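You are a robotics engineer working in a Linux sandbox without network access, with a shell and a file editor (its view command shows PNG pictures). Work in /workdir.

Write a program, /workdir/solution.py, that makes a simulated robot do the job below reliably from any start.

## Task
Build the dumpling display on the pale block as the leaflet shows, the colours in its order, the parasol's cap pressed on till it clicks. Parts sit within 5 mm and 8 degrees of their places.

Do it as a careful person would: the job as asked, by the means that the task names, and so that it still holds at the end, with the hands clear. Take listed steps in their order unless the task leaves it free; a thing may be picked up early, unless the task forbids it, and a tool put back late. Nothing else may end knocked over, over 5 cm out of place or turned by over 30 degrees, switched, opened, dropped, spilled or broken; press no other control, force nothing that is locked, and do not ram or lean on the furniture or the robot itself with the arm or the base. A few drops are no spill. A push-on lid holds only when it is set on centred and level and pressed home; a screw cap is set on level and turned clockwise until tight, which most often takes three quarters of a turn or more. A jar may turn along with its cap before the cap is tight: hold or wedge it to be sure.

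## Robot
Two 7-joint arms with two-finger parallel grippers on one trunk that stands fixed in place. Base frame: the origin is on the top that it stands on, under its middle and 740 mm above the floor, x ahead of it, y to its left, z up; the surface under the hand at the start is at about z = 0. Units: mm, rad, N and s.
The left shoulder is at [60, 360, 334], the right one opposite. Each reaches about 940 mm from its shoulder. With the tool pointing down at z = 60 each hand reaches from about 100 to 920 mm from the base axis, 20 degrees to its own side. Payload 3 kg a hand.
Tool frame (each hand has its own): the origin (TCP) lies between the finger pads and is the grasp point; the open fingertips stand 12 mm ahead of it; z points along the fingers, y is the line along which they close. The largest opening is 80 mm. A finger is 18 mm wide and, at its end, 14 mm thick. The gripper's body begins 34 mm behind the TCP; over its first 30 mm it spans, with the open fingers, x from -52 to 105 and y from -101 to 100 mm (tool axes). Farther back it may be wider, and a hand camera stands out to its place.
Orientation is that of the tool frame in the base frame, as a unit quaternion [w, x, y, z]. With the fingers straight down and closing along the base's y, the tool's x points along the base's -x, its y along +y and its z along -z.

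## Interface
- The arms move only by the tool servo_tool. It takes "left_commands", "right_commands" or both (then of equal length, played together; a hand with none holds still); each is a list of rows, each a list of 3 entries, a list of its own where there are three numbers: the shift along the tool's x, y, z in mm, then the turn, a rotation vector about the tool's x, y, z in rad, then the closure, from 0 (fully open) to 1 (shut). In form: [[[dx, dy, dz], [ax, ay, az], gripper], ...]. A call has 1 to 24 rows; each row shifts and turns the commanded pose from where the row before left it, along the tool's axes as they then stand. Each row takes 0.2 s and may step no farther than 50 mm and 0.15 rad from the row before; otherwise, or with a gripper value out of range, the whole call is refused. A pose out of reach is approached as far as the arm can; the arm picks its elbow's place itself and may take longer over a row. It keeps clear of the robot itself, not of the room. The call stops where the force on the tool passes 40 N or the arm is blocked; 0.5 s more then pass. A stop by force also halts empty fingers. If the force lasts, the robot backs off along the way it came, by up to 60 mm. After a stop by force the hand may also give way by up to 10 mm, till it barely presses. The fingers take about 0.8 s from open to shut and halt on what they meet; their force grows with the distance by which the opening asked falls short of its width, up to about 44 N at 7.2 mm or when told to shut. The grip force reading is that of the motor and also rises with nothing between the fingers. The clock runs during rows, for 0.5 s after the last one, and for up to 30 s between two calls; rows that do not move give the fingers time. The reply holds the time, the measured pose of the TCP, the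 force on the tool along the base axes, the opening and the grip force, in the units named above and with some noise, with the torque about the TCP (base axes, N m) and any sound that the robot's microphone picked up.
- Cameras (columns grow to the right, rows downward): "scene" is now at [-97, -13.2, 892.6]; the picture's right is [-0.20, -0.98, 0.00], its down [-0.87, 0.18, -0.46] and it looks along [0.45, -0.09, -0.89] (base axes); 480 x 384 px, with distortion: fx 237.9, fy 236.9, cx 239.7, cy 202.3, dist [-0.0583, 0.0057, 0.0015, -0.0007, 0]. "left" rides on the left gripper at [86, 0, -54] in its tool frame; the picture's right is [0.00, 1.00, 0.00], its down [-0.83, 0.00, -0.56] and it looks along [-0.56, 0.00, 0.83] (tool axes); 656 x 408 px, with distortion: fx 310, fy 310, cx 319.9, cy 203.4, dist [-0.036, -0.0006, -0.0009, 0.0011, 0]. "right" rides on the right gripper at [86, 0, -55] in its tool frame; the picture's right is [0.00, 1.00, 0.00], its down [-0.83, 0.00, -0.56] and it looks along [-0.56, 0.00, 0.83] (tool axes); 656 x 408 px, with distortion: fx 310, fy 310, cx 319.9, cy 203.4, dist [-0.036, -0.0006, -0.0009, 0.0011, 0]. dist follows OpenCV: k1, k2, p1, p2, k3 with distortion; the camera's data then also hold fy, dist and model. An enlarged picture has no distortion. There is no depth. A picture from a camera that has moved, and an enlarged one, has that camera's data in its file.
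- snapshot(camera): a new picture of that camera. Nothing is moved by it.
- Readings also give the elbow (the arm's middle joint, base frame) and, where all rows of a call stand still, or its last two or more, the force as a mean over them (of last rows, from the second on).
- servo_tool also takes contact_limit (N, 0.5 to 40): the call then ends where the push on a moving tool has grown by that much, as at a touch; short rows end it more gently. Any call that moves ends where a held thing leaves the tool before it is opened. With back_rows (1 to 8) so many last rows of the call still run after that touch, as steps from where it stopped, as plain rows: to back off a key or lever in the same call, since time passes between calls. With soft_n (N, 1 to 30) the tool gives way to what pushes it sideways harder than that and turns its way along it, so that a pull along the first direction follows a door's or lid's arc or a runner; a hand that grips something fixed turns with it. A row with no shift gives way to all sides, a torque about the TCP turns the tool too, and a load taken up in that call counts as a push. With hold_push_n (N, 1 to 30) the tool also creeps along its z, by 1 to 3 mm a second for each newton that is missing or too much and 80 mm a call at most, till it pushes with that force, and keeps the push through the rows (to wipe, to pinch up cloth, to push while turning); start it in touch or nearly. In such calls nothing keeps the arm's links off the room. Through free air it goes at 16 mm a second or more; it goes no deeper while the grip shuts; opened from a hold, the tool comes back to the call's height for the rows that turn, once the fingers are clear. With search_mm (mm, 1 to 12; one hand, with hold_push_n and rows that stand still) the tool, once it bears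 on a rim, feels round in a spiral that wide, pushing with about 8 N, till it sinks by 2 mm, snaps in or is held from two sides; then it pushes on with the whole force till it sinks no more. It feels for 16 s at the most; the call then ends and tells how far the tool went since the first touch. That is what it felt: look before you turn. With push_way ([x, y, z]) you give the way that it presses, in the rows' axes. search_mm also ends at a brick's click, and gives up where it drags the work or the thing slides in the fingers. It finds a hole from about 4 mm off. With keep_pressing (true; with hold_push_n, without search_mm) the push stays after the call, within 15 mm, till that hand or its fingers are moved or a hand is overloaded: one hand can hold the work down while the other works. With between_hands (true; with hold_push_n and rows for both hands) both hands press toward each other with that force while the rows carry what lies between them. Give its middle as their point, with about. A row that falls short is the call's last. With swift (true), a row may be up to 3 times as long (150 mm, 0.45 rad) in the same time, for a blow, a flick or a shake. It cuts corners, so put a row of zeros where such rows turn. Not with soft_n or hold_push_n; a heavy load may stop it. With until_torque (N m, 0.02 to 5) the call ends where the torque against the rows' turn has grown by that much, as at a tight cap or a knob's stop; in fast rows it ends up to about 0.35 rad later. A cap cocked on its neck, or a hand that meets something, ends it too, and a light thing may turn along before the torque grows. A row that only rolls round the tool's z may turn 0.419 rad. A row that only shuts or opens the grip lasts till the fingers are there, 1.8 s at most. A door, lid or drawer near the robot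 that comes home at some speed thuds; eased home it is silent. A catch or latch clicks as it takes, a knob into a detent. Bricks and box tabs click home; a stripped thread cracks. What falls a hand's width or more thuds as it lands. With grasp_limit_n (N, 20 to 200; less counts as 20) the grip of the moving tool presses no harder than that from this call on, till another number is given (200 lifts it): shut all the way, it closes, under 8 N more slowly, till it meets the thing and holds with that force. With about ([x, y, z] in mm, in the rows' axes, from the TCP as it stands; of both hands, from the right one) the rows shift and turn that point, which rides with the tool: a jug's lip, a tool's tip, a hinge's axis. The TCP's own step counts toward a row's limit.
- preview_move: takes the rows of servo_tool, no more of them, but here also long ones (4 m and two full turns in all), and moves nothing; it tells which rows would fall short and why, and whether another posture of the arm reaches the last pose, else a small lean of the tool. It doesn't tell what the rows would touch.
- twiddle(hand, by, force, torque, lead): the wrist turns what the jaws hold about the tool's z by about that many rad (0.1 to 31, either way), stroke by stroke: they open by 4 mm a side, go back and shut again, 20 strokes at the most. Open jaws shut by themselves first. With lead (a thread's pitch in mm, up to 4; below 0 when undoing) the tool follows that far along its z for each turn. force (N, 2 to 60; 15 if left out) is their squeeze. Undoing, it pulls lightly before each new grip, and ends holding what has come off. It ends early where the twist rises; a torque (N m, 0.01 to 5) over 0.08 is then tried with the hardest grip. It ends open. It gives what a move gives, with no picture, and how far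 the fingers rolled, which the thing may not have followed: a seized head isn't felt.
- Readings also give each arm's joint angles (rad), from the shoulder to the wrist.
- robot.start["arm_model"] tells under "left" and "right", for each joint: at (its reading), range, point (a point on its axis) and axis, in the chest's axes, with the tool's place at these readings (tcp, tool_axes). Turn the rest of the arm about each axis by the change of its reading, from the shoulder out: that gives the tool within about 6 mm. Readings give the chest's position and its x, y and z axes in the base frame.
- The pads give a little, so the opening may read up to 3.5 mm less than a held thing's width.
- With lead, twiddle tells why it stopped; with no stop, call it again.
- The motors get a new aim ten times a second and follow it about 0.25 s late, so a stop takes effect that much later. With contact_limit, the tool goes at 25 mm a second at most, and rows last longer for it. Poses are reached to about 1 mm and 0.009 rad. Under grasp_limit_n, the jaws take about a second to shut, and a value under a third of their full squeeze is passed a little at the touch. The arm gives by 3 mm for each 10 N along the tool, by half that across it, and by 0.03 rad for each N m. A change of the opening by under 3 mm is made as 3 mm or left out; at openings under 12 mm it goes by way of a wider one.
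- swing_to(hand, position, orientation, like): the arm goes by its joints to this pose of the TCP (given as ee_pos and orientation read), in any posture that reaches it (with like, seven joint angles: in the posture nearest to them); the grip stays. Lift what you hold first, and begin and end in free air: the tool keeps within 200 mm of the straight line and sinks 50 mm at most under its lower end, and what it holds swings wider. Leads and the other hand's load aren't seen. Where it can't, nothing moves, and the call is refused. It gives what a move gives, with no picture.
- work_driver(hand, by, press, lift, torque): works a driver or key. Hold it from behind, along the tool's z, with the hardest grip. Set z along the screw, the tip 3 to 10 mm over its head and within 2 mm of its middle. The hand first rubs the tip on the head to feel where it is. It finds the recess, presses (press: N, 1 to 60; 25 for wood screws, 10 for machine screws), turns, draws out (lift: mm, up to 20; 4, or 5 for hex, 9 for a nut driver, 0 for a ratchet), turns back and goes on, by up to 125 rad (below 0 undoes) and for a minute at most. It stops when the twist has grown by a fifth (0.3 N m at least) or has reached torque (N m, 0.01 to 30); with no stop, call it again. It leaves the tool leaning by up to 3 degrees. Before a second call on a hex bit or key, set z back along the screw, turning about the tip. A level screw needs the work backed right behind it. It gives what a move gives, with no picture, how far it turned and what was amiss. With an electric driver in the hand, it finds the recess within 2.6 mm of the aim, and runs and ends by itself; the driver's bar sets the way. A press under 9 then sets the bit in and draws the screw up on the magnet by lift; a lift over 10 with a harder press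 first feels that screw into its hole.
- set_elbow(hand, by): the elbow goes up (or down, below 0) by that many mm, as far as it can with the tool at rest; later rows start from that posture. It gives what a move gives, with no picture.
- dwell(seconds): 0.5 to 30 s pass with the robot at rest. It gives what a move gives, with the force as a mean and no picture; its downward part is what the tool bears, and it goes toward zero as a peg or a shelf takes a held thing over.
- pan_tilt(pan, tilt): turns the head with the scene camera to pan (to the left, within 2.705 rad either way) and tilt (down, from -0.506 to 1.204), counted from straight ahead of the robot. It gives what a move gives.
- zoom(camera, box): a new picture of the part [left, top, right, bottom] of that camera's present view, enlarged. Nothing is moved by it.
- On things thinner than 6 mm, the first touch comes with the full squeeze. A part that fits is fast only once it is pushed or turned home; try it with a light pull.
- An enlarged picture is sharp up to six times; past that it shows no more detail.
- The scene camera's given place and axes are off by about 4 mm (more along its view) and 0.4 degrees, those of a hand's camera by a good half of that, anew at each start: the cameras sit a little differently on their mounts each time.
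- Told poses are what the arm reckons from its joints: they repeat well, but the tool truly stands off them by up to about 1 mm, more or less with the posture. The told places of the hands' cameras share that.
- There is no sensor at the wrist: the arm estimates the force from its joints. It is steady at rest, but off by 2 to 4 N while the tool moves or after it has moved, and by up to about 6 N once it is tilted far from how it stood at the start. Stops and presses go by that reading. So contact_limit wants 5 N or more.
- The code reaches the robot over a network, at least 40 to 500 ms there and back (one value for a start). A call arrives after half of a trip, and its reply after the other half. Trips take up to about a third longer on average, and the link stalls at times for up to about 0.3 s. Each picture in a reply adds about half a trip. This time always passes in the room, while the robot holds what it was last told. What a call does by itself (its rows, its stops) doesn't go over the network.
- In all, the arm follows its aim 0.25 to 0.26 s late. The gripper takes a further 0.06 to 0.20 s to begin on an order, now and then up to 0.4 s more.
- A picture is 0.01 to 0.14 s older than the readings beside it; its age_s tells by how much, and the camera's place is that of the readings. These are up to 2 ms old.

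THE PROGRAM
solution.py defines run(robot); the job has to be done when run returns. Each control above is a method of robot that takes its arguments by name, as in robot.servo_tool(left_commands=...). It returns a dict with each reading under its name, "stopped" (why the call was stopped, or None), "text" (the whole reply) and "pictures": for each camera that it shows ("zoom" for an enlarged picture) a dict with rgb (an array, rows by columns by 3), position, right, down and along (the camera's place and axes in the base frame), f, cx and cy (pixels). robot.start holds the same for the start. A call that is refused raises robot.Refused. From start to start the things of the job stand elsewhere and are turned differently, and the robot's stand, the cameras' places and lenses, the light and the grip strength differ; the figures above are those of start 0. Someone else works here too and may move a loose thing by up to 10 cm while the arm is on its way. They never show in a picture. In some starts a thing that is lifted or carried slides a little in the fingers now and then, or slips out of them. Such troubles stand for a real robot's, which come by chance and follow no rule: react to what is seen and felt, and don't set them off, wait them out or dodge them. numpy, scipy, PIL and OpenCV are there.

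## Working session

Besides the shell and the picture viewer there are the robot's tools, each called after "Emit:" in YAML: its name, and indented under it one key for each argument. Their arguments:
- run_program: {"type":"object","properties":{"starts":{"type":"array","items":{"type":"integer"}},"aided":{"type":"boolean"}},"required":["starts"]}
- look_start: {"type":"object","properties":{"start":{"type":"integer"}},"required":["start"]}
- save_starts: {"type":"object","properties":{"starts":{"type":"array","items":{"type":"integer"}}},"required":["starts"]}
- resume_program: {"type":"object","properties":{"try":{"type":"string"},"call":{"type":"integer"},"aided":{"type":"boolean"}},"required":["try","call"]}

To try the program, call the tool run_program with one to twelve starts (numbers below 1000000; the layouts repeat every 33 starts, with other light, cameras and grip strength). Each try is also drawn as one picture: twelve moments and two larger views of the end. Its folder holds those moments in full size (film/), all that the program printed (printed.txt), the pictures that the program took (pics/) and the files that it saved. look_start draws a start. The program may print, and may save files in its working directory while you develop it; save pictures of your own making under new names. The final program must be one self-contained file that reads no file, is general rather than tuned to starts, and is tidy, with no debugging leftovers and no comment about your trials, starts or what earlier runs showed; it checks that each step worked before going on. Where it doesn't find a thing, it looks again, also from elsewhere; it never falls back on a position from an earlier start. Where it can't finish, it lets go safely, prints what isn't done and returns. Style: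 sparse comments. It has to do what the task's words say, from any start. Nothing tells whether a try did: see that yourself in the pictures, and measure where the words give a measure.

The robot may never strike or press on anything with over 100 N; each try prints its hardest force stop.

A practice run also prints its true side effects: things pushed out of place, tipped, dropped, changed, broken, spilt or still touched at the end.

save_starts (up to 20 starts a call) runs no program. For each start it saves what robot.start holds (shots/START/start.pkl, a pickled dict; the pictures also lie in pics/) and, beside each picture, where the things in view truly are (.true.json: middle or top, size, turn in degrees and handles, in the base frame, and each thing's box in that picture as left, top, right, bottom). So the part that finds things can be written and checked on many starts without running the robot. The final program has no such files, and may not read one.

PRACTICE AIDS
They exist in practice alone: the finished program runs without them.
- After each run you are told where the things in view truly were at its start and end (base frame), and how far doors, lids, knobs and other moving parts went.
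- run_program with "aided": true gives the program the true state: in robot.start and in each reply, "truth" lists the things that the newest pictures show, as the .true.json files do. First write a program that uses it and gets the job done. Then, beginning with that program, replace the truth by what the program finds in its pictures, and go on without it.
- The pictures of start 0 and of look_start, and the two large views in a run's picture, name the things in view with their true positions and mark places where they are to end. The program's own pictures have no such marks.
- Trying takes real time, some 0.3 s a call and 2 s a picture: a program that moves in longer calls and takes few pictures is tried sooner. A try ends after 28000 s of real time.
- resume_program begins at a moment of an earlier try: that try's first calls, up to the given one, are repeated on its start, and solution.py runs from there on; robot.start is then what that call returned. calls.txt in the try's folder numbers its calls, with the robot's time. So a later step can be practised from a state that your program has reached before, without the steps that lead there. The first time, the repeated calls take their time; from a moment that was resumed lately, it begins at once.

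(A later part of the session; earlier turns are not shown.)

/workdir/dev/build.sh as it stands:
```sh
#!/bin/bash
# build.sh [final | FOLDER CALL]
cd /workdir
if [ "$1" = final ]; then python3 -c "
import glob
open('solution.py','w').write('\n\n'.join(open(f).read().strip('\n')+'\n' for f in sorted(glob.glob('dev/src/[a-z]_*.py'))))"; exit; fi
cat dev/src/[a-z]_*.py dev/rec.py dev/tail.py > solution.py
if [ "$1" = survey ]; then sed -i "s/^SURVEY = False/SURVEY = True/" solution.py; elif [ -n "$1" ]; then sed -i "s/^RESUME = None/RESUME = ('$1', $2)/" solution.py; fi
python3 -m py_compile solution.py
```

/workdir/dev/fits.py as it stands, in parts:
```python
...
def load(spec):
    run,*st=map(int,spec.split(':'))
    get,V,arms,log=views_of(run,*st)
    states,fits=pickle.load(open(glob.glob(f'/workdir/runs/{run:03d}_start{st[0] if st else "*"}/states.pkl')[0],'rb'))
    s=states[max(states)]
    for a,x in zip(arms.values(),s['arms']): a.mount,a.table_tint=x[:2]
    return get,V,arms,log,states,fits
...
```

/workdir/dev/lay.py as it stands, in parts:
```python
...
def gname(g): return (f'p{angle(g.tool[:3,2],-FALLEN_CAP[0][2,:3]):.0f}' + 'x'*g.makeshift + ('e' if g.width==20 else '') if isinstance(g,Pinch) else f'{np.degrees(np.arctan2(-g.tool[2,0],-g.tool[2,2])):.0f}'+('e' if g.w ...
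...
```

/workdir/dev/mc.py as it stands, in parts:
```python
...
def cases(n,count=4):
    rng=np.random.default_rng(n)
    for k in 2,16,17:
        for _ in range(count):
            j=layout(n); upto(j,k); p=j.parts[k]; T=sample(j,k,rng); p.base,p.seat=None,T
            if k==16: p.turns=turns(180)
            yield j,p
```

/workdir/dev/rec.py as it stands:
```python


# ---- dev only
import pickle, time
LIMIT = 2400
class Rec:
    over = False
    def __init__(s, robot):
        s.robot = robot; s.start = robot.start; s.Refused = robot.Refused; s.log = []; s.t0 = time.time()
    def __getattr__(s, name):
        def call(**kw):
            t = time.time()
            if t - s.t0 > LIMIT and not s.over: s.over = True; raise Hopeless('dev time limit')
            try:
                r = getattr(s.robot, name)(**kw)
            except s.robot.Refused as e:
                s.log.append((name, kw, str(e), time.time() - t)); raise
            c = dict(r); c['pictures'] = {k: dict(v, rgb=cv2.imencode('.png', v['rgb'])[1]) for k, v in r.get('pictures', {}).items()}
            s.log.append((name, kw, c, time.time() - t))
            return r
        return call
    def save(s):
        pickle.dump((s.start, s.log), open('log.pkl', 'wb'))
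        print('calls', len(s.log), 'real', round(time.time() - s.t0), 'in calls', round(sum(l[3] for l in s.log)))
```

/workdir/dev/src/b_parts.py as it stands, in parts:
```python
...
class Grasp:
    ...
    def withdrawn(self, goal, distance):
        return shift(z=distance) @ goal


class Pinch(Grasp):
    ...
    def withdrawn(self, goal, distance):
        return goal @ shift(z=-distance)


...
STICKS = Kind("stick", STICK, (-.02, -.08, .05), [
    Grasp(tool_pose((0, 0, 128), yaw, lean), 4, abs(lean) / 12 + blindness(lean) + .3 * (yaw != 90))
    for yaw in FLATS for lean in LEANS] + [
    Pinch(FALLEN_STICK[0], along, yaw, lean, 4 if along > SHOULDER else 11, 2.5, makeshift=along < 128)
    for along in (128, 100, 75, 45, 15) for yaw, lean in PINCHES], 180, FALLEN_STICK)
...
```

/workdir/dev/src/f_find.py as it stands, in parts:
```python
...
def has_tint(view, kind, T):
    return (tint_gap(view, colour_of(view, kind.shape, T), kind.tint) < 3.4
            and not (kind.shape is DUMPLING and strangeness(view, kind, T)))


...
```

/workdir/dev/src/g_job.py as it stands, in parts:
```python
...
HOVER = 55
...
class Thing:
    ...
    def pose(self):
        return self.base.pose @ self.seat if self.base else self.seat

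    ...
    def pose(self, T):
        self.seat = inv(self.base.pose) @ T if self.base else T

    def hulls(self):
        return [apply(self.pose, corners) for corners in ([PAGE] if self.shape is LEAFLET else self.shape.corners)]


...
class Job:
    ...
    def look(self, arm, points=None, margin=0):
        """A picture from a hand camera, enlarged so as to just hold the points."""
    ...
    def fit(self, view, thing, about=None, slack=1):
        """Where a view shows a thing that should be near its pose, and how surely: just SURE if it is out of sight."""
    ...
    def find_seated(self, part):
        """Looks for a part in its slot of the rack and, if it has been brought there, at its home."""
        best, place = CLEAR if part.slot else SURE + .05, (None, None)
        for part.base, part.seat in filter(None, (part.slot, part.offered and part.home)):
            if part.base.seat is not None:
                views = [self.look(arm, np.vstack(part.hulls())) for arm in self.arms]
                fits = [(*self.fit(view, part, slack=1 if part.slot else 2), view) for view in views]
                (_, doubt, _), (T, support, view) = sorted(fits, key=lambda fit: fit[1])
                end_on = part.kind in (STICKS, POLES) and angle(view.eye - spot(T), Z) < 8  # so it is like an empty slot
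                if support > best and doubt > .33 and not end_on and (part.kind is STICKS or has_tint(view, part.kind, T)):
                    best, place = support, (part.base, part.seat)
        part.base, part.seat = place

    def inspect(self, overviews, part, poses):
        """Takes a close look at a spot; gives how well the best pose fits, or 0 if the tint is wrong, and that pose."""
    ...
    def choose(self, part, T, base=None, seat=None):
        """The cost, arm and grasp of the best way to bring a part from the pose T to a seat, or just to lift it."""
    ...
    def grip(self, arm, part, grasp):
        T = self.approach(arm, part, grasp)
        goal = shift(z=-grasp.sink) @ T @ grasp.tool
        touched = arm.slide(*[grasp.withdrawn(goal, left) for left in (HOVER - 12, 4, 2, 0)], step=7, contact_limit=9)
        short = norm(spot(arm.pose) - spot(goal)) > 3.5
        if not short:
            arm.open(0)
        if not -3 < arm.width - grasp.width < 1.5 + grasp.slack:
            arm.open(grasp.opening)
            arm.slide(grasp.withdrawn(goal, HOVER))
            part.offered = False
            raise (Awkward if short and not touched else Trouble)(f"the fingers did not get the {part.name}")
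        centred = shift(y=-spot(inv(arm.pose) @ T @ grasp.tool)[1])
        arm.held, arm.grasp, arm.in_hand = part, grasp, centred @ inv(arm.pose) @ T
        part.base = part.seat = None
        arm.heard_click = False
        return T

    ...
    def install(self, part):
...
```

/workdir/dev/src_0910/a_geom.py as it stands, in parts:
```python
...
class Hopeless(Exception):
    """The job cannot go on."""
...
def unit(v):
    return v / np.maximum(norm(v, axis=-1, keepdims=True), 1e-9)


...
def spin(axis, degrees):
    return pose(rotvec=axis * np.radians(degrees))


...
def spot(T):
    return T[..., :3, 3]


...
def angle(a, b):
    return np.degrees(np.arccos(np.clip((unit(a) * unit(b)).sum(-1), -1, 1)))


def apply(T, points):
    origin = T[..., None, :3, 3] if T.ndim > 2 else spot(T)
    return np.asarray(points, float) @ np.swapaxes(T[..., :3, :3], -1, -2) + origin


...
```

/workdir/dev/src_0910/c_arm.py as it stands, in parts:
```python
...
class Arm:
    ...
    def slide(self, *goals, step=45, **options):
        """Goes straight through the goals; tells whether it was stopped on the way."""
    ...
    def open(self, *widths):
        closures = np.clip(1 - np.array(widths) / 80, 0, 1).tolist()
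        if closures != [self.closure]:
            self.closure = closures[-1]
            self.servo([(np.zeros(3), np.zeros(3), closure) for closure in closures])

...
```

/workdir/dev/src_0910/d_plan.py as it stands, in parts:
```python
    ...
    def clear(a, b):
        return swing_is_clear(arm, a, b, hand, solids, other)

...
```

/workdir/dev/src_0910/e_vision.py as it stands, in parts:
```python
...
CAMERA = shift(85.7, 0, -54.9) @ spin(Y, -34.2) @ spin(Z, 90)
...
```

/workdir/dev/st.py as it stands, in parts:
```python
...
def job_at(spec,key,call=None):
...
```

Emit:
run_program:
  starts: [99,100,102,110,119,98]
  aided: true

```text
start 99: the program ran to its end; ended at 353 s after 162 calls; force stops 0; side effects: none; picture: runs/050_start99/film.png
truly, at the start (base frame, mm): bamboo stick middle [405.0, -361.0, 85.0], turned -104.0 degrees; bamboo stick middle [394.0, -405.0, 85.0], turned -104.0 degrees; bamboo stick middle [383.0, -449.0, 85.0], turned -104.0 degrees; bamboo stick middle [372.0, -492.0, 85.0], turned -104.0 degrees; green dumpling middle [261.0, 207.0, 18.0], turned -113.0 degrees; white dumpling middle [400.0, 215.0, 18.0], turned -113.0 degrees; pink dumpling middle [253.0, 345.0, 18.0], turned -113.0 degrees; brown dumpling middle [318.0, 182.0, 18.0], turned -113.0 degrees; yellow dumpling middle [310.0, 321.0, 18.0], turned -113.0 degrees; green dumpling middle [367.0, 296.0, 18.0], turned -113.0 degrees; green dumpling middle [229.0, 288.0, 18.0], turned -113.0 degrees; white dumpling middle [343.0, 239.0, 18.0], turned -113.0 degrees; pink dumpling middle [375.0, 158.0, 18.0], turned -113.0 degrees; brown dumpling middle [204.0, 231.0, 18.0], turned -113.0 degrees; yellow dumpling middle [424.0,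 272.0, 18.0], turned -113.0 degrees; green dumpling middle [286.0, 264.0, 18.0], turned -113.0 degrees
truly, at the end (base frame, mm): bamboo stick middle [405.0, -361.0, 85.0], turned -104.0 degrees; bamboo stick middle [394.0, -405.0, 85.0], turned -104.0 degrees; bamboo stick middle [369.0, -213.0, 107.0], turned -104.0 degrees; bamboo stick middle [372.0, -492.0, 85.0], turned -104.0 degrees; green dumpling middle [261.0, 207.0, 18.0], turned -113.0 degrees; white dumpling middle [400.0, 215.0, 18.0], turned -113.0 degrees; pink dumpling middle [253.0, 345.0, 18.0], turned -113.0 degrees; brown dumpling middle [318.0, 182.0, 18.0], turned -113.0 degrees; yellow dumpling middle [310.0, 321.0, 18.0], turned -113.0 degrees; green dumpling middle [367.0, 296.0, 18.0], turned -113.0 degrees; green dumpling middle [229.0, 288.0, 18.0], turned -113.0 degrees; white dumpling middle [343.0, 239.0, 18.0], turned -113.0 degrees; pink dumpling middle [375.0, 158.0, 18.0], turned -113.0 degrees; brown dumpling middle [204.0, 231.0, 18.0], turned -113.0 degrees; yellow dumpling middle [424.0, 272.0, 18.0], turned -113.0 degrees; green dumpling middle [286.0, 264.0, 18.0], turned -113.0 degrees
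stick: the stick slipped out
calls 162 real 928 in calls 641
robot time 353

start 100: the program ran to its end; ended at 444 s after 195 calls; force stops 0; side effects: none; picture: runs/050_start100/film.png
truly, at the start (base frame, mm): bamboo stick middle [372.0, -170.0, 85.0], turned -89.0 degrees; bamboo stick middle [373.0, -215.0, 85.0], turned -89.0 degrees; bamboo stick middle [373.0, -260.0, 85.0], turned -89.0 degrees; bamboo stick middle [374.0, -305.0, 85.0], turned -89.0 degrees; green dumpling middle [365.0, 336.0, 18.0], turned -92.0 degrees; white dumpling middle [491.0, 393.0, 18.0], turned -92.0 degrees; pink dumpling middle [308.0, 462.0, 18.0], turned -92.0 degrees; brown dumpling middle [427.0, 333.0, 18.0], turned -92.0 degrees; yellow dumpling middle [370.0, 460.0, 18.0], turned -92.0 degrees; green dumpling middle [432.0, 457.0, 18.0], turned -92.0 degrees; green dumpling middle [305.0, 400.0, 18.0], turned -92.0 degrees; white dumpling middle [429.0, 395.0, 18.0], turned -92.0 degrees; pink dumpling middle [489.0, 331.0, 18.0], turned -92.0 degrees; brown dumpling middle [303.0, 338.0, 18.0], turned -92.0 degrees; yellow dumpling middle [494.0, 455.0, 18.0], turned -92.0 degrees; green dumpling middle [367.0, 398.0, 18.0], turned -92.0 degrees
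truly, at the end (base frame, mm): bamboo stick middle [358.0, 143.0, 85.0], turned 89.0 degrees; bamboo stick middle [372.0, -220.0, 85.0], turned -89.0 degrees; bamboo stick middle [373.0, -260.0, 85.0], turned -89.0 degrees; bamboo stick middle [404.0, -250.0, 34.0], turned -155.0 degrees; green dumpling middle [365.0, 336.0, 18.0], turned -92.0 degrees; white dumpling middle [491.0, 393.0, 18.0], turned -92.0 degrees; pink dumpling middle [308.0, 462.0, 18.0], turned -92.0 degrees; brown dumpling middle [427.0, 333.0, 18.0], turned -92.0 degrees; yellow dumpling middle [370.0, 460.0, 18.0], turned -92.0 degrees; green dumpling middle [432.0, 457.0, 18.0], turned -92.0 degrees; green dumpling middle [305.0, 400.0, 18.0], turned -92.0 degrees; white dumpling middle [429.0, 395.0, 18.0], turned -92.0 degrees; pink dumpling middle [489.0, 331.0, 18.0], turned -92.0 degrees; brown dumpling middle [303.0, 338.0, 18.0], turned -92.0 degrees; yellow dumpling middle [494.0, 455.0, 18.0], turned -92.0 degrees; green dumpling middle [367.0, 398.0, 18.0], turned -92.0 degrees
stick: the stick slipped out
stick: the stick slipped out
stick: there is no way to bring the stick to its place
stick: there is no way to bring the stick to its place
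Stopped: dev time limit. Not done: stick, stick, stick, green dumpling, brown dumpling, green dumpling, brown dumpling, white dumpling, yellow dumpling, white dumpling, yellow dumpling, pink dumpling, green dumpling, pink dumpling, green dumpling, sign, pole, canopy, cap
calls 195 real 1107 in calls 835
robot time 444

start 102: the program ran to its end; ended at 416 s after 202 calls; force stops 0; side effects: none; picture: runs/050_start102/film.png
truly, at the start (base frame, mm): bamboo stick middle [372.0, -378.0, 85.0], turned -81.0 degrees; bamboo stick middle [379.0, -422.0, 85.0], turned -81.0 degrees; bamboo stick middle [386.0, -467.0, 85.0], turned -81.0 degrees; bamboo stick middle [393.0, -511.0, 85.0], turned -81.0 degrees; green dumpling middle [281.0, 209.0, 18.0], turned -102.0 degrees; white dumpling middle [415.0, 245.0, 18.0], turned -102.0 degrees; pink dumpling middle [245.0, 343.0, 18.0], turned -102.0 degrees; brown dumpling middle [341.0, 197.0, 18.0], turned -102.0 degrees; yellow dumpling middle [305.0, 331.0, 18.0], turned -102.0 degrees; green dumpling middle [366.0, 318.0, 18.0], turned -102.0 degrees; green dumpling middle [232.0, 282.0, 18.0], turned -102.0 degrees; white dumpling middle [354.0, 257.0, 18.0], turned -102.0 degrees; pink dumpling middle [402.0, 184.0, 18.0], turned -102.0 degrees; brown dumpling middle [220.0, 221.0, 18.0], turned -102.0 degrees; yellow dumpling middle [427.0, 306.0, 18.0], turned -102.0 degrees; green dumpling middle [293.0, 270.0, 18.0], turned -102.0 degrees
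truly, at the end (base frame, mm): bamboo stick middle [372.0, -378.0, 85.0], turned -81.0 degrees; bamboo stick middle [379.0, -422.0, 85.0], turned -81.0 degrees; bamboo stick middle [386.0, -467.0, 85.0], turned -81.0 degrees; bamboo stick middle [392.0, -511.0, 85.0], turned -81.0 degrees; green dumpling middle [281.0, 209.0, 18.0], turned -102.0 degrees; white dumpling middle [415.0, 245.0, 18.0], turned -102.0 degrees; pink dumpling middle [245.0, 343.0, 18.0], turned -102.0 degrees; brown dumpling middle [341.0, 197.0, 18.0], turned -102.0 degrees; yellow dumpling middle [305.0, 331.0, 18.0], turned -102.0 degrees; green dumpling middle [366.0, 318.0, 18.0], turned -102.0 degrees; green dumpling middle [232.0, 282.0, 18.0], turned -102.0 degrees; white dumpling middle [354.0, 257.0, 18.0], turned -102.0 degrees; pink dumpling middle [402.0, 184.0, 18.0], turned -102.0 degrees; brown dumpling middle [220.0, 221.0, 18.0], turned -102.0 degrees; yellow dumpling middle [427.0, 306.0, 18.0], turned -102.0 degrees; green dumpling middle [293.0, 270.0, 18.0], turned -102.0 degrees
sign: the sign slipped out
sign: the sign is not where it was
sign: there is no way to bring the sign to its place
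sign: there is no way to bring the sign to its place
sign: no room for the right hand
sign: the sign is not where it was
sign: there is no way to bring the sign to its place
Stopped: dev time limit. Not done: stick, stick, stick, stick, green dumpling, brown dumpling, green dumpling, brown dumpling, white dumpling, yellow dumpling, white dumpling, yellow dumpling, pink dumpling, green dumpling, pink dumpling, green dumpling, sign, pole, canopy, cap
calls 202 real 1100 in calls 772
robot time 395

start 110: the program ran to its end; ended at 357 s after 193 calls; force stops 0; side effects: none; picture: runs/050_start110/film.png
truly, at the start (base frame, mm): green dumpling middle [251.0, 248.0, 18.0], turned -94.0 degrees; white dumpling middle [379.0, 301.0, 18.0], turned -94.0 degrees; pink dumpling middle [199.0, 377.0, 18.0], turned -94.0 degrees; brown dumpling middle [312.0, 244.0, 18.0], turned -94.0 degrees; yellow dumpling middle [260.0, 372.0, 18.0], turned -94.0 degrees; green dumpling middle [322.0, 367.0, 18.0], turned -94.0 degrees; green dumpling middle [194.0, 315.0, 18.0], turned -94.0 degrees; white dumpling middle [317.0, 305.0, 18.0], turned -94.0 degrees; pink dumpling middle [374.0, 239.0, 18.0], turned -94.0 degrees; brown dumpling middle [189.0, 253.0, 18.0], turned -94.0 degrees; yellow dumpling middle [384.0, 362.0, 18.0], turned -94.0 degrees; green dumpling middle [256.0, 310.0, 18.0], turned -94.0 degrees; blue sign middle [288.0, -290.0, 63.0], turned -84.0 degrees; parasol pole middle [299.0, -381.0, 102.0], turned -84.0 degrees; parasol canopy middle [334.0, -544.0, 19.0], turned -87.0 degrees; display leaflet middle [469.0, -45.0, 133.0], turned -90.0 degrees
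truly, at the end (base frame, mm): bamboo stick middle [221.0, -278.0, 85.0], turned -84.0 degrees; bamboo stick middle [231.0, -212.0, 68.0], turned -90.0 degrees; bamboo stick middle [207.0, -67.0, 85.0], turned -90.0 degrees; bamboo stick middle [210.0, -122.0, 85.0], turned -90.0 degrees; green dumpling middle [251.0, 248.0, 18.0], turned -94.0 degrees; white dumpling middle [379.0, 301.0, 18.0], turned -94.0 degrees; pink dumpling middle [199.0, 377.0, 18.0], turned -94.0 degrees; brown dumpling middle [312.0, 244.0, 18.0], turned -94.0 degrees; yellow dumpling middle [260.0, 372.0, 18.0], turned -94.0 degrees; green dumpling middle [322.0, 367.0, 18.0], turned -94.0 degrees; green dumpling middle [194.0, 315.0, 18.0], turned -94.0 degrees; white dumpling middle [317.0, 305.0, 18.0], turned -94.0 degrees; pink dumpling middle [374.0, 239.0, 18.0], turned -94.0 degrees; brown dumpling middle [189.0, 253.0, 18.0], turned -94.0 degrees; yellow dumpling middle [384.0, 362.0, 18.0], turned -94.0 degrees; green dumpling middle [256.0, 310.0, 18.0], turned -94.0 degrees
stick: the stick slipped out
stick: no room for the left hand
calls 193 real 960 in calls 682
robot time 357

start 119: the program ran to its end; ended at 296 s after 143 calls; force stops 1, the hardest at 40 N; side effects: none; picture: runs/050_start119/film.png
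truly, at the start (base frame, mm): bamboo stick middle [440.0, -265.0, 85.0], turned -117.0 degrees; bamboo stick middle [420.0, -306.0, 85.0], turned -117.0 degrees; bamboo stick middle [400.0, -346.0, 85.0], turned -117.0 degrees; bamboo stick middle [379.0, -386.0, 85.0], turned -117.0 degrees; green dumpling middle [304.0, 276.0, 18.0], turned -80.0 degrees; white dumpling middle [415.0, 359.0, 18.0], turned -80.0 degrees; pink dumpling middle [221.0, 387.0, 18.0], turned -80.0 degrees; brown dumpling middle [365.0, 287.0, 18.0], turned -80.0 degrees; yellow dumpling middle [282.0, 398.0, 18.0], turned -80.0 degrees; green dumpling middle [343.0, 409.0, 18.0], turned -80.0 degrees; green dumpling middle [232.0, 326.0, 18.0], turned -80.0 degrees; white dumpling middle [354.0, 348.0, 18.0], turned -80.0 degrees; pink dumpling middle [426.0, 298.0, 18.0], turned -80.0 degrees; brown dumpling middle [243.0, 265.0, 18.0], turned -80.0 degrees; yellow dumpling middle [404.0, 420.0, 18.0], turned -80.0 degrees; green dumpling middle [293.0, 337.0, 18.0], turned -80.0 degrees
truly, at the end (base frame, mm): bamboo stick middle [440.0, -266.0, 85.0], turned -117.0 degrees; bamboo stick middle [420.0, -306.0, 85.0], turned -117.0 degrees; bamboo stick middle [400.0, -346.0, 85.0], turned -117.0 degrees; bamboo stick middle [379.0, -386.0, 85.0], turned -117.0 degrees; green dumpling middle [304.0, 276.0, 18.0], turned -80.0 degrees; white dumpling middle [415.0, 359.0, 18.0], turned -80.0 degrees; pink dumpling middle [221.0, 387.0, 18.0], turned -80.0 degrees; brown dumpling middle [365.0, 287.0, 18.0], turned -80.0 degrees; yellow dumpling middle [282.0, 398.0, 18.0], turned -80.0 degrees; green dumpling middle [343.0, 409.0, 18.0], turned -80.0 degrees; green dumpling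 middle [232.0, 326.0, 18.0], turned -80.0 degrees; white dumpling middle [354.0, 348.0, 18.0], turned -80.0 degrees; pink dumpling middle [426.0, 298.0, 18.0], turned -80.0 degrees; brown dumpling middle [243.0, 265.0, 18.0], turned -80.0 degrees; yellow dumpling middle [404.0, 420.0, 18.0], turned -80.0 degrees; green dumpling middle [293.0, 337.0, 18.0], turned -80.0 degrees
sign: the sign slipped out
calls 143 real 795 in calls 579
robot time 296

start 98: the program ran to its end; ended at 315 s after 188 calls; force stops 0; side effects: none; picture: runs/050_start98/film.png
truly, at the start (base frame, mm): bamboo stick middle [355.0, -321.0, 85.0], turned -88.0 degrees; bamboo stick middle [357.0, -366.0, 85.0], turned -88.0 degrees; bamboo stick middle [359.0, -411.0, 85.0], turned -88.0 degrees; bamboo stick middle [360.0, -456.0, 85.0], turned -88.0 degrees; green dumpling middle [269.0, 211.0, 18.0], turned -111.0 degrees; white dumpling middle [407.0, 225.0, 18.0], turned -111.0 degrees; pink dumpling middle [255.0, 349.0, 18.0], turned -111.0 degrees; brown dumpling middle [327.0, 189.0, 18.0], turned -111.0 degrees; yellow dumpling middle [313.0, 327.0, 18.0], turned -111.0 degrees; green dumpling middle [371.0, 305.0, 18.0], turned -111.0 degrees; green dumpling middle [233.0, 291.0, 18.0], turned -111.0 degrees; white dumpling middle [349.0, 247.0, 18.0], turned -111.0 degrees; pink dumpling middle [385.0, 167.0, 18.0], turned -111.0 degrees; brown dumpling middle [211.0, 233.0, 18.0], turned -111.0 degrees; yellow dumpling middle [429.0, 283.0, 18.0], turned -111.0 degrees; green dumpling middle [291.0, 269.0, 18.0], turned -111.0 degrees
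truly, at the end (base frame, mm): bamboo stick middle [360.0, -7.0, 85.0], turned -90.0 degrees; bamboo stick middle [363.0, -62.0, 85.0], turned -90.0 degrees; bamboo stick middle [360.0, -117.0, 85.0], turned -90.0 degrees; bamboo stick middle [360.0, -172.0, 85.0], turned -89.0 degrees; green dumpling middle [269.0, 211.0, 18.0], turned -111.0 degrees; white dumpling middle [407.0, 225.0, 18.0], turned -111.0 degrees; pink dumpling middle [255.0, 349.0, 18.0], turned -111.0 degrees; brown dumpling middle [327.0, 189.0, 18.0], turned -111.0 degrees; yellow dumpling middle [313.0, 327.0, 18.0], turned -111.0 degrees; green dumpling middle [371.0, 305.0, 18.0], turned -111.0 degrees; green dumpling middle [233.0, 291.0, 18.0], turned -111.0 degrees; white dumpling middle [349.0, 247.0, 18.0], turned -111.0 degrees; pink dumpling middle [385.0, 167.0, 18.0], turned -111.0 degrees; brown dumpling middle [211.0, 233.0, 18.0], turned -111.0 degrees; yellow dumpling middle [429.0, 283.0, 18.0], turned -111.0 degrees; green dumpling middle [291.0, 269.0, 18.0], turned -111.0 degrees
sign: the sign slipped out
calls 188 real 801 in calls 646
robot time 315
```

```bash
cd /workdir; for s in 99 110 102 119; do echo == $s; sed -n '/DROP/,$p' runs/050_start$s/trace.txt | grep -v "dumpling\|canopy\|found cap\|fixtures\|fit block\|settled" | sed 's/array//g; s/  */ /g' | cut -c1-135 | head -42; done
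```

```text
== 99
74 135s !! DROP at [ 368.5 -219.2 187.4]
76 138s give stick block
76 138s !! give the stick slipped out
76 138s SURVEY 1
83 142s fit stick 0.42 d [0. 0. 0.] [-0. -0. -0.]
83 142s fit stick 0.47 d [1.3 1.9 0. ] [-2.2 -2.1 -0.4]
99 142s found stick None
121 225s fit stick 0.42 d [0. 0. 0.] [0. 0. 0.]
121 225s fit stick 0.17 d [ 0.3 0.4 -0. ] [-1.6 0.2 -0.1]
137 225s found stick None
144 292s fit stick 0.42 d [0. 0. 0.] [-0. -0. -0.]
144 292s fit stick 0.47 d [-2.6 1.9 -0.1] [-1.3 -2. 0.2]
160 292s found stick None
160 292s !! HOPELESS the stick is not to be found
== 110
62 102s !! DROP at [ 224.3 -245.4 190. ]
64 104s give stick block
64 104s !! give the stick slipped out
64 104s SURVEY 1
71 108s fit stick 0.42 d [0. 0. 0.] [-0. 0. -0.]
71 108s fit stick 0.35 d [3. 0.3 0. ] [-0.8 1.8 0.1]
87 108s found stick None
108 183s fit stick 0.16 d [-0.1 0.4 -0. ] [-0.3 0.6 -0. ]
108 183s fit stick 0.29 d [ 1.6 2.1 -0. ] [-2.1 2.8 0.1]
124 183s found stick None
131 231s fit stick 0.42 d [0. 0. 0.] [-0. 0. -0.]
131 231s fit stick 0.42 d [ 2.7 -1.8 0. ] [ 1.4 1.7 -0.3]
147 231s found stick None
147 231s !! HOPELESS the stick is not to be found
147 231s INSTALL 2 stick
148 281s take stick left [ 0. 0. 128. -110.4 110.4 29.6] at [ 232.4 -365.1 10. ]
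152 287s fit rack 0.64 d [ 1.5 -1.8 0. ] [0. 0. 0.2]
152 287s fit stick 0.87 d [0.2 0.4 0.1] [ 0.2 -1.4 -0.2]
153 291s slide 9 off [0.7 0.4 0.1] F [1.2, -0.3, 2.0] w 24.0 
154 292s took w 3.5 inhand [ 63.5 -0.5 111.2 110.5 -110.4 -29.9]
156 294s fit rack 0.62 d [ 0.4 0.5 -0. ] [ 0. 0. -0.4]
157 295s drawn [1.8, 0.4, -0.7]
157 295s give stick block
160 299s held d [-0.7 0.7 0.9] [-0.2 -0.5 0.2]
167 308s slide 8 STOP off [0.3 0.1 2.4] F [-0.4, 0.8, 3.1] w 3.5 
170 311s fit stick 0.88 d [ 0.4 -0. 0.2] [-0. -2.3 0.1]
170 311s beside 2.6 [-2.6 -0. 0. ] base [0. 0.]
170 311s INSTALL 3 stick
170 311s take stick left [ 0. 0. 128. -159.8 66.2 21. ] at [ 239.3 -411.7 10. ]
170 311s !! grip no room for the left hand
170 311s take stick left [ 0. 0. 128. -151.2 62.6 40.5] at [ 239.3 -411.7 10. ]
173 319s fit rack 0.42 d [0. 0. 0.] [0. 0. 0.]
173 319s fit stick 0.84 d [ 0.1 -0.1 0.1] [ 0.4 -1.4 0.6]
174 323s slide 9 off [-0.3 0.4 0.7] F [2.4, 1.2, 0.9] w 24.0 
175 324s took w 3.5 inhand [ 64. 0.2 111.8 151.3 -62.5 -40.4]
177 326s fit rack 0.71 d [ 0.7 -0.2 0. ] [ 0. 0. -0.4]
178 327s drawn [1.8, 1.6, -1.4]
178 327s give stick block
182 341s held d [-0.2 0.1 -0.1] [ 0.1 -0.5 0. ]
188 349s slide 8 STOP off [-0.1 -0.1 2.8] F [1.0, 0.3, 1.8] w 3.5 
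191 352s fit stick 0.86 d [ 0.4 1. -0. ] [ 0. -0.2 0.4]
191 352s beside 0.9 [ 0.1 0.9 -0. ] base [0. 0.]
== 102
60 108s !! DROP at [ 411.1 -233.3 133.4]
62 111s give sign block
62 111s !! give the sign slipped out
62 111s SURVEY 1
68 113s fit sign 0.42 d [0. 0. 0.] [ 0. 0. -0.]
68 113s fit sign 0.78 d [-1.7 0.2 -0. ] [-2.9 -3.4 1.8]
82 113s take sign right [ 0. 0. 66. 100.8 100.8 -41.8] at [ 438.6 -389.1 18. ]
85 164s fit rack 0.63 d [ 1.3 1.2 -0.3] [0. 0. 0.1]
85 164s fit sign 0.20 d [-0.1 0.6 0. ] [-0.6 -0.2 -0. ]
85 164s !! grip the sign is not where it was
85 164s SURVEY 1
93 174s fit sign 0.18 d [-1.5 0.4 -0.1] [-1. -2.2 0.3]
93 174s fit sign 0.25 d [-0.5 0.1 0. ] [ 0.8 -3.8 0.2]
107 174s found sign (([ 418.2, -202.4, 3. ]), ([0.9, 0.4, 0. ]))
110 174s SURVEY 1
117 232s fit sign 0.42 d [0. 0. 0.] [0. 0. 0.]
117 232s fit sign 0.26 d [-0.9 1.3 -0. ] [ 0.8 -1.6 0.5]
131 232s found sign (([ 418.4, -203.7, 3. ]), ([0.9, 0.4, 0. ]))
137 232s SURVEY 1
144 290s fit sign 0.42 d [0. 0. 0.] [0. 0. 0.]
144 290s fit sign 0.75 d [-1.6 0.5 -0. ] [-3. -3.3 -0.5]
158 290s take sign right [ 0. 0. 66. -100.8 -100.8 -41.8] at [ 438.5 -390.2 18. ]
161 333s fit rack 0.60 d [ 1.5 2.7 -0.3] [0. 0. 0.1]
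161 333s fit sign 0.49 d [-1.4 1.4 0. ] [-1.3 -4.3 0.9]
161 333s !! grip no room for the right hand
161 333s take sign right [ -0. 13.6 71.4 104.1 104.1 -37.9] at [ 438.5 -386.1 17.7]
164 340s fit rack 0.78 d [-0.6 -0.5 0. ] [ 0. 0. -0.3]
164 340s fit sign 0.29 d [-0.2 -1.3 0. ] [1.7 0.1 0.1]
164 340s !! grip the sign is not where it was
164 340s SURVEY 1
172 349s fit sign 0.42 d [0. 0. 0.] [0. 0. 0.]
172 349s fit sign 0.23 d [-0.9 0.4 -0. ] [-0.4 -2.2 0.2]
186 349s found sign (([ 418.1, -202.9, 3. ]), ([ 0.9, 0.4, -0. ]))
188 349s SURVEY 1
195 395s fit sign 0.42 d [0. 0. 0.] [ 0. 0. -0.]
195 395s fit sign 0.73 d [-1.7 0.5 -0. ] [-3.1 -3.3 -0.2]
202 395s !! HOPELESS dev time limit
== 119
59 104s !! DROP at [398. 13. 127.8]
61 107s give sign block
61 107s !! give the sign slipped out
61 107s SURVEY 1
67 109s fit sign 0.23 d [-1.9 0. -0. ] [-0.7 -0.3 -0.1]
67 109s fit sign 0.25 d [ 2.2 -0.4 0.1] [ 1.7 3.1 -0.1]
91 109s found sign None
100 202s fit sign 0.14 d [ 0.5 0.7 -0. ] [-0.9 0.4 -0.6]
100 202s fit sign 0.21 d [-0.8 2. -0. ] [-1.5 -2. -0.2]
102 202s found sign (([398.8, 14.6, 32. ]), ([0., 0., 1.]))
103 230s take sign left [ -0. 12.9 67.8 80.2 -80.2 61.5] at [398.8 14.6 32. ]
107 237s fit sign 0.94 d [-0.7 -1.6 -0. ] [0. 0. 0.2]
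108 241s slide 9 off [-0.1 0.7 -0.4] F [-0.2, 0.3, 4.0] w 51.5 
109 242s took w 38.9 inhand [-59.8 -0. 30. -80.1 80.2 -61.5]
110 244s give sign None
113 250s held d [0.2 0.2 2.2] [0.1 1.9 0.1]
118 257s slide 8 STOP off [ 0.2 -0.4 3. ] F [-0.3, 0.4, 2.3] w 38.9 
121 260s fit sign 0.83 d [ 0.3 -0. -0.3] [0. 0. 0.2]
121 260s beside 213.2 [-169.6 -129.1 -0. ] base None
121 260s take sign left [ -0. 12.9 67.8 80.2 -80.2 61.5] at [167.8 58.9 2.7]
123 263s fit sign 0.89 d [-0.2 -0.3 0.2] [-0. -0. -0.1]
124 267s slide 9 STOP off [0.7 0.4 0.6] F [-0.9, -0.6, 0.7] w 51.8 
125 268s took w 38.9 inhand [-62.5 -0. 28.7 -80.3 80.1 -61.5]
126 270s give sign block
133 278s held d [-1.5 0.3 5.5] [-0. 3.5 0. ]
139 287s slide 8 STOP off [-0.1 -0.2 2.7] F [0.4, -0.5, 5.2] w 38.9 
142 290s fit sign 0.95 d [-0.1 -0.2 -0.1] [ 0.1 -0.3 -0.2]
142 290s beside 0.4 [-0.3 -0.3 -0. ] base [0. 0.]
```

```bash
cd /workdir; sed -n '/INSTALL 3/,$p' runs/050_start100/trace.txt | grep -v "dumpling\|canopy\|found cap\|fixtures\|fit block\|settled" | sed 's/array//g; s/  */ /g' | cut -c1-135 | tail -22; python3 - <<'P'
import pickle
s0,log=pickle.load(open('/workdir/runs/050_start119/log.pkl','rb'))
for i,(n,k,r,t) in enumerate(log):
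    if isinstance(r,dict) and r.get('stopped') and 'contact' not in str(k.keys()): print(i+1,n,{a:b for a,b in k.items() if 'commands' not in a},r['stopped'],r['left_ee_pos'],r['right_ee_pos'],r['text'][:300])
P
grep -n "^12[5-9]\|^13[0-3]" runs/050_start119/calls.txt | cut -c1-200
```

```text
106 226s fit stick 0.67 d [-0.1 -0.1 0. ] [ 0.4 -1. -0.1]
107 230s slide 9 off [-0.2 -0.3 0.8] F [-0.4, 0.9, 1.8] w 24.4 
108 232s took w 3.6 inhand [ 34.1 -0. 124.3 119.4 -118.9 -16. ]
110 234s fit rack 0.65 d [-0.3 -0.7 0. ] [ 0. 0. -0.1]
111 236s drawn [0.7, 1.0, -0.4]
114 242s !! DROP at [ 370.3 -195.3 191.7]
116 245s give stick block
116 245s !! give the stick slipped out
116 245s SURVEY 1
122 250s fit stick 0.42 d [0. 0. 0.] [-0. 0. -0.]
122 250s fit stick 0.66 d [ 2.3 -1.9 0.1] [ 1.3 -1.2 -0.2]
126 250s found stick (([ 372.6, -179.9, 38. ]), ([ 0.4, -0.9, -0. ]))
140 250s SURVEY 1
147 309s fit stick 0.11 d [1.7 0.1 0. ] [-0. -0. -0.]
147 309s fit stick 0.42 d [0.9 0.9 0. ] [-2.3 -2.1 -0.3]
151 309s found stick (([ 372.9, -179.5, 34. ]), ([ 0.4, -0.9, 0. ]))
166 309s SURVEY 1
173 385s fit stick 0.42 d [0. 0. 0.] [-0. 0. -0.]
173 385s fit stick 0.42 d [-1.3 -2.4 -0.1] [ 2.1 -1.3 0.2]
177 385s found stick (([ 372.6, -179.6, 34. ]), ([ 0.4, -0.9, 0. ]))
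192 436s take stick right [ 0. 0. 128. -127.3 127.3 0. ] at [ 375.7 -213.7 10. ]
194 440s !! HOPELESS dev time limit
125:125 268.3 s servo_tool
126:126 269.7 s servo_tool
127:127 273.1 s swing_to
128:128 275.7 s swing_to
129:129 276.9 s swing_to
130:130 277.1 s zoom
131:131 278.5 s servo_tool
132:132 278.6 s zoom
133:133 280.6 s dwell
```

```bash
cd /workdir; python3 - <<'P'
import pickle
s0,log=pickle.load(open('/workdir/runs/050_start119/log.pkl','rb'))
for i,(n,k,r,t) in enumerate(log):
    if isinstance(r,dict) and r.get('stopped'): print(i+1,n,{a:b for a,b in k.items() if 'commands' not in a},r['stopped'][:200],r['left_ee_pos'],r['left_contact_force'])
P
python3 - <<'P'
import sys; sys.path.insert(0,'/workdir')
from dev.st import *
states,fits=pickle.load(open('/workdir/runs/050_start100/states.pkl','rb')); k=max(states); j=job_at('50:100',k,126)
p=j.parts[3]; p.base=None; z=unit(np.array([.42,-.9,0])); p.seat=pose((372.6,-179.6,34))@spin(Z,np.degrees(np.arctan2(z[1],z[0]))+90)@spin(X,90)
print(p.pose[:3,2]); t0=time.time(); c,a,g=j.choose(p,p.pose); print(c,a and a.side,g and (g.makeshift,spot(g.tool)),time.time()-t0)
for q in j.parts[1:3]: q.base,q.seat=q.home
c,a,g=j.choose(p,p.pose); print(c,a and a.side,g and (g.makeshift,spot(g.tool)),time.time()-t0)
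P
```

```text
118 servo_tool {'contact_limit': 8} stopped in row 4 (left hand): the force on the tool changed by as much as was asked; the commanded pose now lies on the row's line, as far along as the tool got [201.2, 1.3, 16.4] [-0.3, 0.4, 2.3]
124 servo_tool {'contact_limit': 9} stopped in row 10 (left hand): the force on the tool passed its limit at 40 N (the readings are from after the stop); the commanded pose is now the measured one [202.4, 0.4, 14.4] [-0.9, -0.6, 0.7]
139 servo_tool {'contact_limit': 8} stopped in row 8 (left hand): the force on the tool changed by as much as was asked; the commanded pose now lies on the row's line, as far along as the tool got [348.2, 149.7, 89.5] [0.4, -0.5, 5.2]
[ 0.42 -0.91  0.  ]
23.452452320119864 right (True, array([ 0.  , 14.89, 11.5 ])) 0.44515419006347656
15.982971077041672 right (True, array([ 0.  , 14.98, 10.5 ])) 0.7919106483459473
```

```bash
cd /workdir; python3 - <<'P'
from dev.ed import *
sub(G,'                views = [self.look(arm, np.vstack(part.hulls())) for arm in self.arms]','        part.base, part.seat = place\n\n    def inspect(','''                views = [self.look(arm, np.vstack(part.hulls())) for arm in self.arms  # end on, it is like an empty slot
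                         if not (part.slot and angle(spot(arm.pose @ CAMERA) - spot(part.pose), Z) < 9)]
                fits = [(*self.fit(view, part, slack=1 if part.slot else 2), view) for view in views]
                T, support, view = max(fits, key=lambda fit: fit[1])
                doubt = min(fit[1] for fit in fits)
                if support > best and doubt > .33 and (part.kind is STICKS or has_tint(view, part.kind, T)):
                    best, place = support, (part.base, part.seat)
''')
rep(G,'''        touched = arm.slide(*[grasp.withdrawn(goal, left) for left in (HOVER - 12, 4, 2, 0)], step=7, contact_limit=9)
''','''        marks = HOVER - 12, *((5, 4, 3, 2, 1.3, .6) if grasp.sink else (4, 2)), 0
        touched = arm.slide(*[grasp.withdrawn(goal, left) for left in marks], step=7, contact_limit=9)
''')
P
cat > /tmp/mc2.py <<'P'
import sys; sys.path.insert(0,'/workdir')
from dev.mc import *
def fake_move(j,p,base,seat):
    c,a,g=j.choose(p,p.pose,base,seat)
    j.out+=f" {base.name if base else 'table'}:{a.side[0].upper() if a else '-'}{gname(g) if a and not isinstance(g,Pinch) else 'p'+'x'*g.makeshift if a else ''}:{c:.0f}"
    if not a: raise Hopeless('x')
    p.base,p.seat=base,seat; j.legs.clear()
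Job.move=fake_move
import io,contextlib
for n in map(int,sys.argv[1:]):
  for j,p in cases(n,3):
    t0=time.time(); j.out=f'{n} {p.name} {apply(p.pose,Z*p.shape.length/2).round().astype(int)}'; ok=1
    try:
        with contextlib.redirect_stdout(io.StringIO()): j.install(p)
    except Hopeless: ok=0
    print('OK' if ok else 'NO',j.out,f'{time.time()-t0:.0f}s',flush=True)
P
export OMP_NUM_THREADS=1; time (python3 - 0 3 8 14 < /tmp/mc2.py > /tmp/a.txt & python3 - 1 11 23 29 < /tmp/mc2.py > /tmp/b.txt; wait); cat /tmp/a.txt /tmp/b.txt | awk '{print $1,$3}' | sort | uniq -c; grep -h NO /tmp/a.txt /tmp/b.txt; cat /tmp/a.txt /tmp/b.txt | awk '{print $NF}' | sort -n | tail -3
```

```text
      1 NO pole
      5 NO sign
     23 OK pole
     19 OK sign
     24 OK stick
NO 3 sign [388 -69  35] block:-:inf 2s
NO 8 sign [ 335 -121   35] block:-:inf 2s
NO 11 sign [ 175 -119   35] block:-:inf 2s
NO 11 sign [172  31  35] block:-:inf 2s
NO 29 sign [358  24  35] block:-:inf 2s
NO 29 pole [ 411 -351    6] block:-:inf 0s
17s
17s
18s
real	2m47.208s
user	5m4.030s
sys	0m1.086s
```

```bash
cd /workdir; dev/build.sh; sed -i 's/^LIMIT = 2400/LIMIT = 3000/' solution.py; cp -r dev/src dev/src_0945; cat dev/ev.py; cat dev/sum.sh
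```

```text
# python3 - RUN < dev/ev.py : first survey against the truth
import sys; sys.path.insert(0,'/workdir')
from dev.st import *
import os
for d in sorted(glob.glob(f'/workdir/runs/{int(sys.argv[1]):03d}_start*')):
    st=int(d.split('start')[1])
    if not os.path.exists(d+'/states.pkl'): print(st,'no states'); continue
    s0,log=pickle.load(open(d+'/log.pkl','rb'))[:2]; states,fits=pickle.load(open(d+'/states.pkl','rb'))
    if not states: print(st,'EMPTY'); continue
    j=job_at(f'{sys.argv[1]}:{st}',min(states))
    th=[t for n,k,r,_ in log[:min(states)] if isinstance(r,dict) for t in r.get('truth',[])]
    for f in glob.glob(f'shots/{st%33}/pics/*.true.json'): th+=json.load(open(f))['things']
    def err(p,key):
        if p.seat is None: return 'MISSING'
        c=apply(p.pose,Z*p.shape.length/2); e=[np.array(t['centre'])-c for t in th if key in t['name']]
        if not e: return '?'
        e=min(e,key=norm); return round(float(norm(e[:2] if p in j.fixtures else e)),1)
    de=[err(p,p.name) for p in j.parts[4:16]]
    print(st,'calls',min(states),'dump',max(de) if all(isinstance(x,float) for x in de) else de,*[f'{p.name} {err(p,k)}' for p,k in ((j.canopy,'canopy'),(j.cap,'parasol cap'),(j.tray,'tray'),(j.rack,'holder'),(j.leaflet,'leaflet'),(j.parts[0],'stick'),(j.pole,'pole'))],'block',six(j.block.pose)[[0,1,5]].round(1),'walls',np.round(j.walls-np.array([j.block.pose[0,3],0])),'cap',None if j.cap.seat is None else (spot(j.cap.pose).round(),j.cap.pose[2,2].round(1)))
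#!/bin/bash
# sum.sh RUN [START...] : one line per run with the notable events
for d in /workdir/runs/$1_start${2:-*}; do echo; echo "== ${d##*_}"; sed 's/np.float64//g; s/np.int64//g; s/array//g; s/  */ /g; s/ dumpling//g; s/\[ /[/g' $d/trace.txt | awk '
/INSTALL/{printf " |%s:%s",$4,$1; n=$4; next}
/ take /{printf " %s",toupper(substr($5,1,1)); next}
/SURVEY/{printf " SURVEY"; next}
/beside/{if(n>=12&&n<=15||n>=18) printf " b%s",$4; next}
/held d/{s=$0; gsub(/[][]/," ",s); split(s,a," "); if(a[5]^2+a[6]^2+a[7]^2>9||a[8]^2+a[9]^2+a[10]^2>9) printf " SLID@%s(%s,%s,%s;%s,%s,%s)",$1,a[5],a[6],a[7],a[8],a[9],a[10]; next}
/STOP/{s=$0; sub(/.*off/,"",s); gsub(/[][]/," ",s); split(s,a," "); if(a[3]>6&&n<19||$4=="None") printf " S%s",a[3]; next}
/refused/{printf " ref"; next}
/!!/{sub(/ [0-9]+s !!/,""); printf " [%s]",$0}'; done; echo
```

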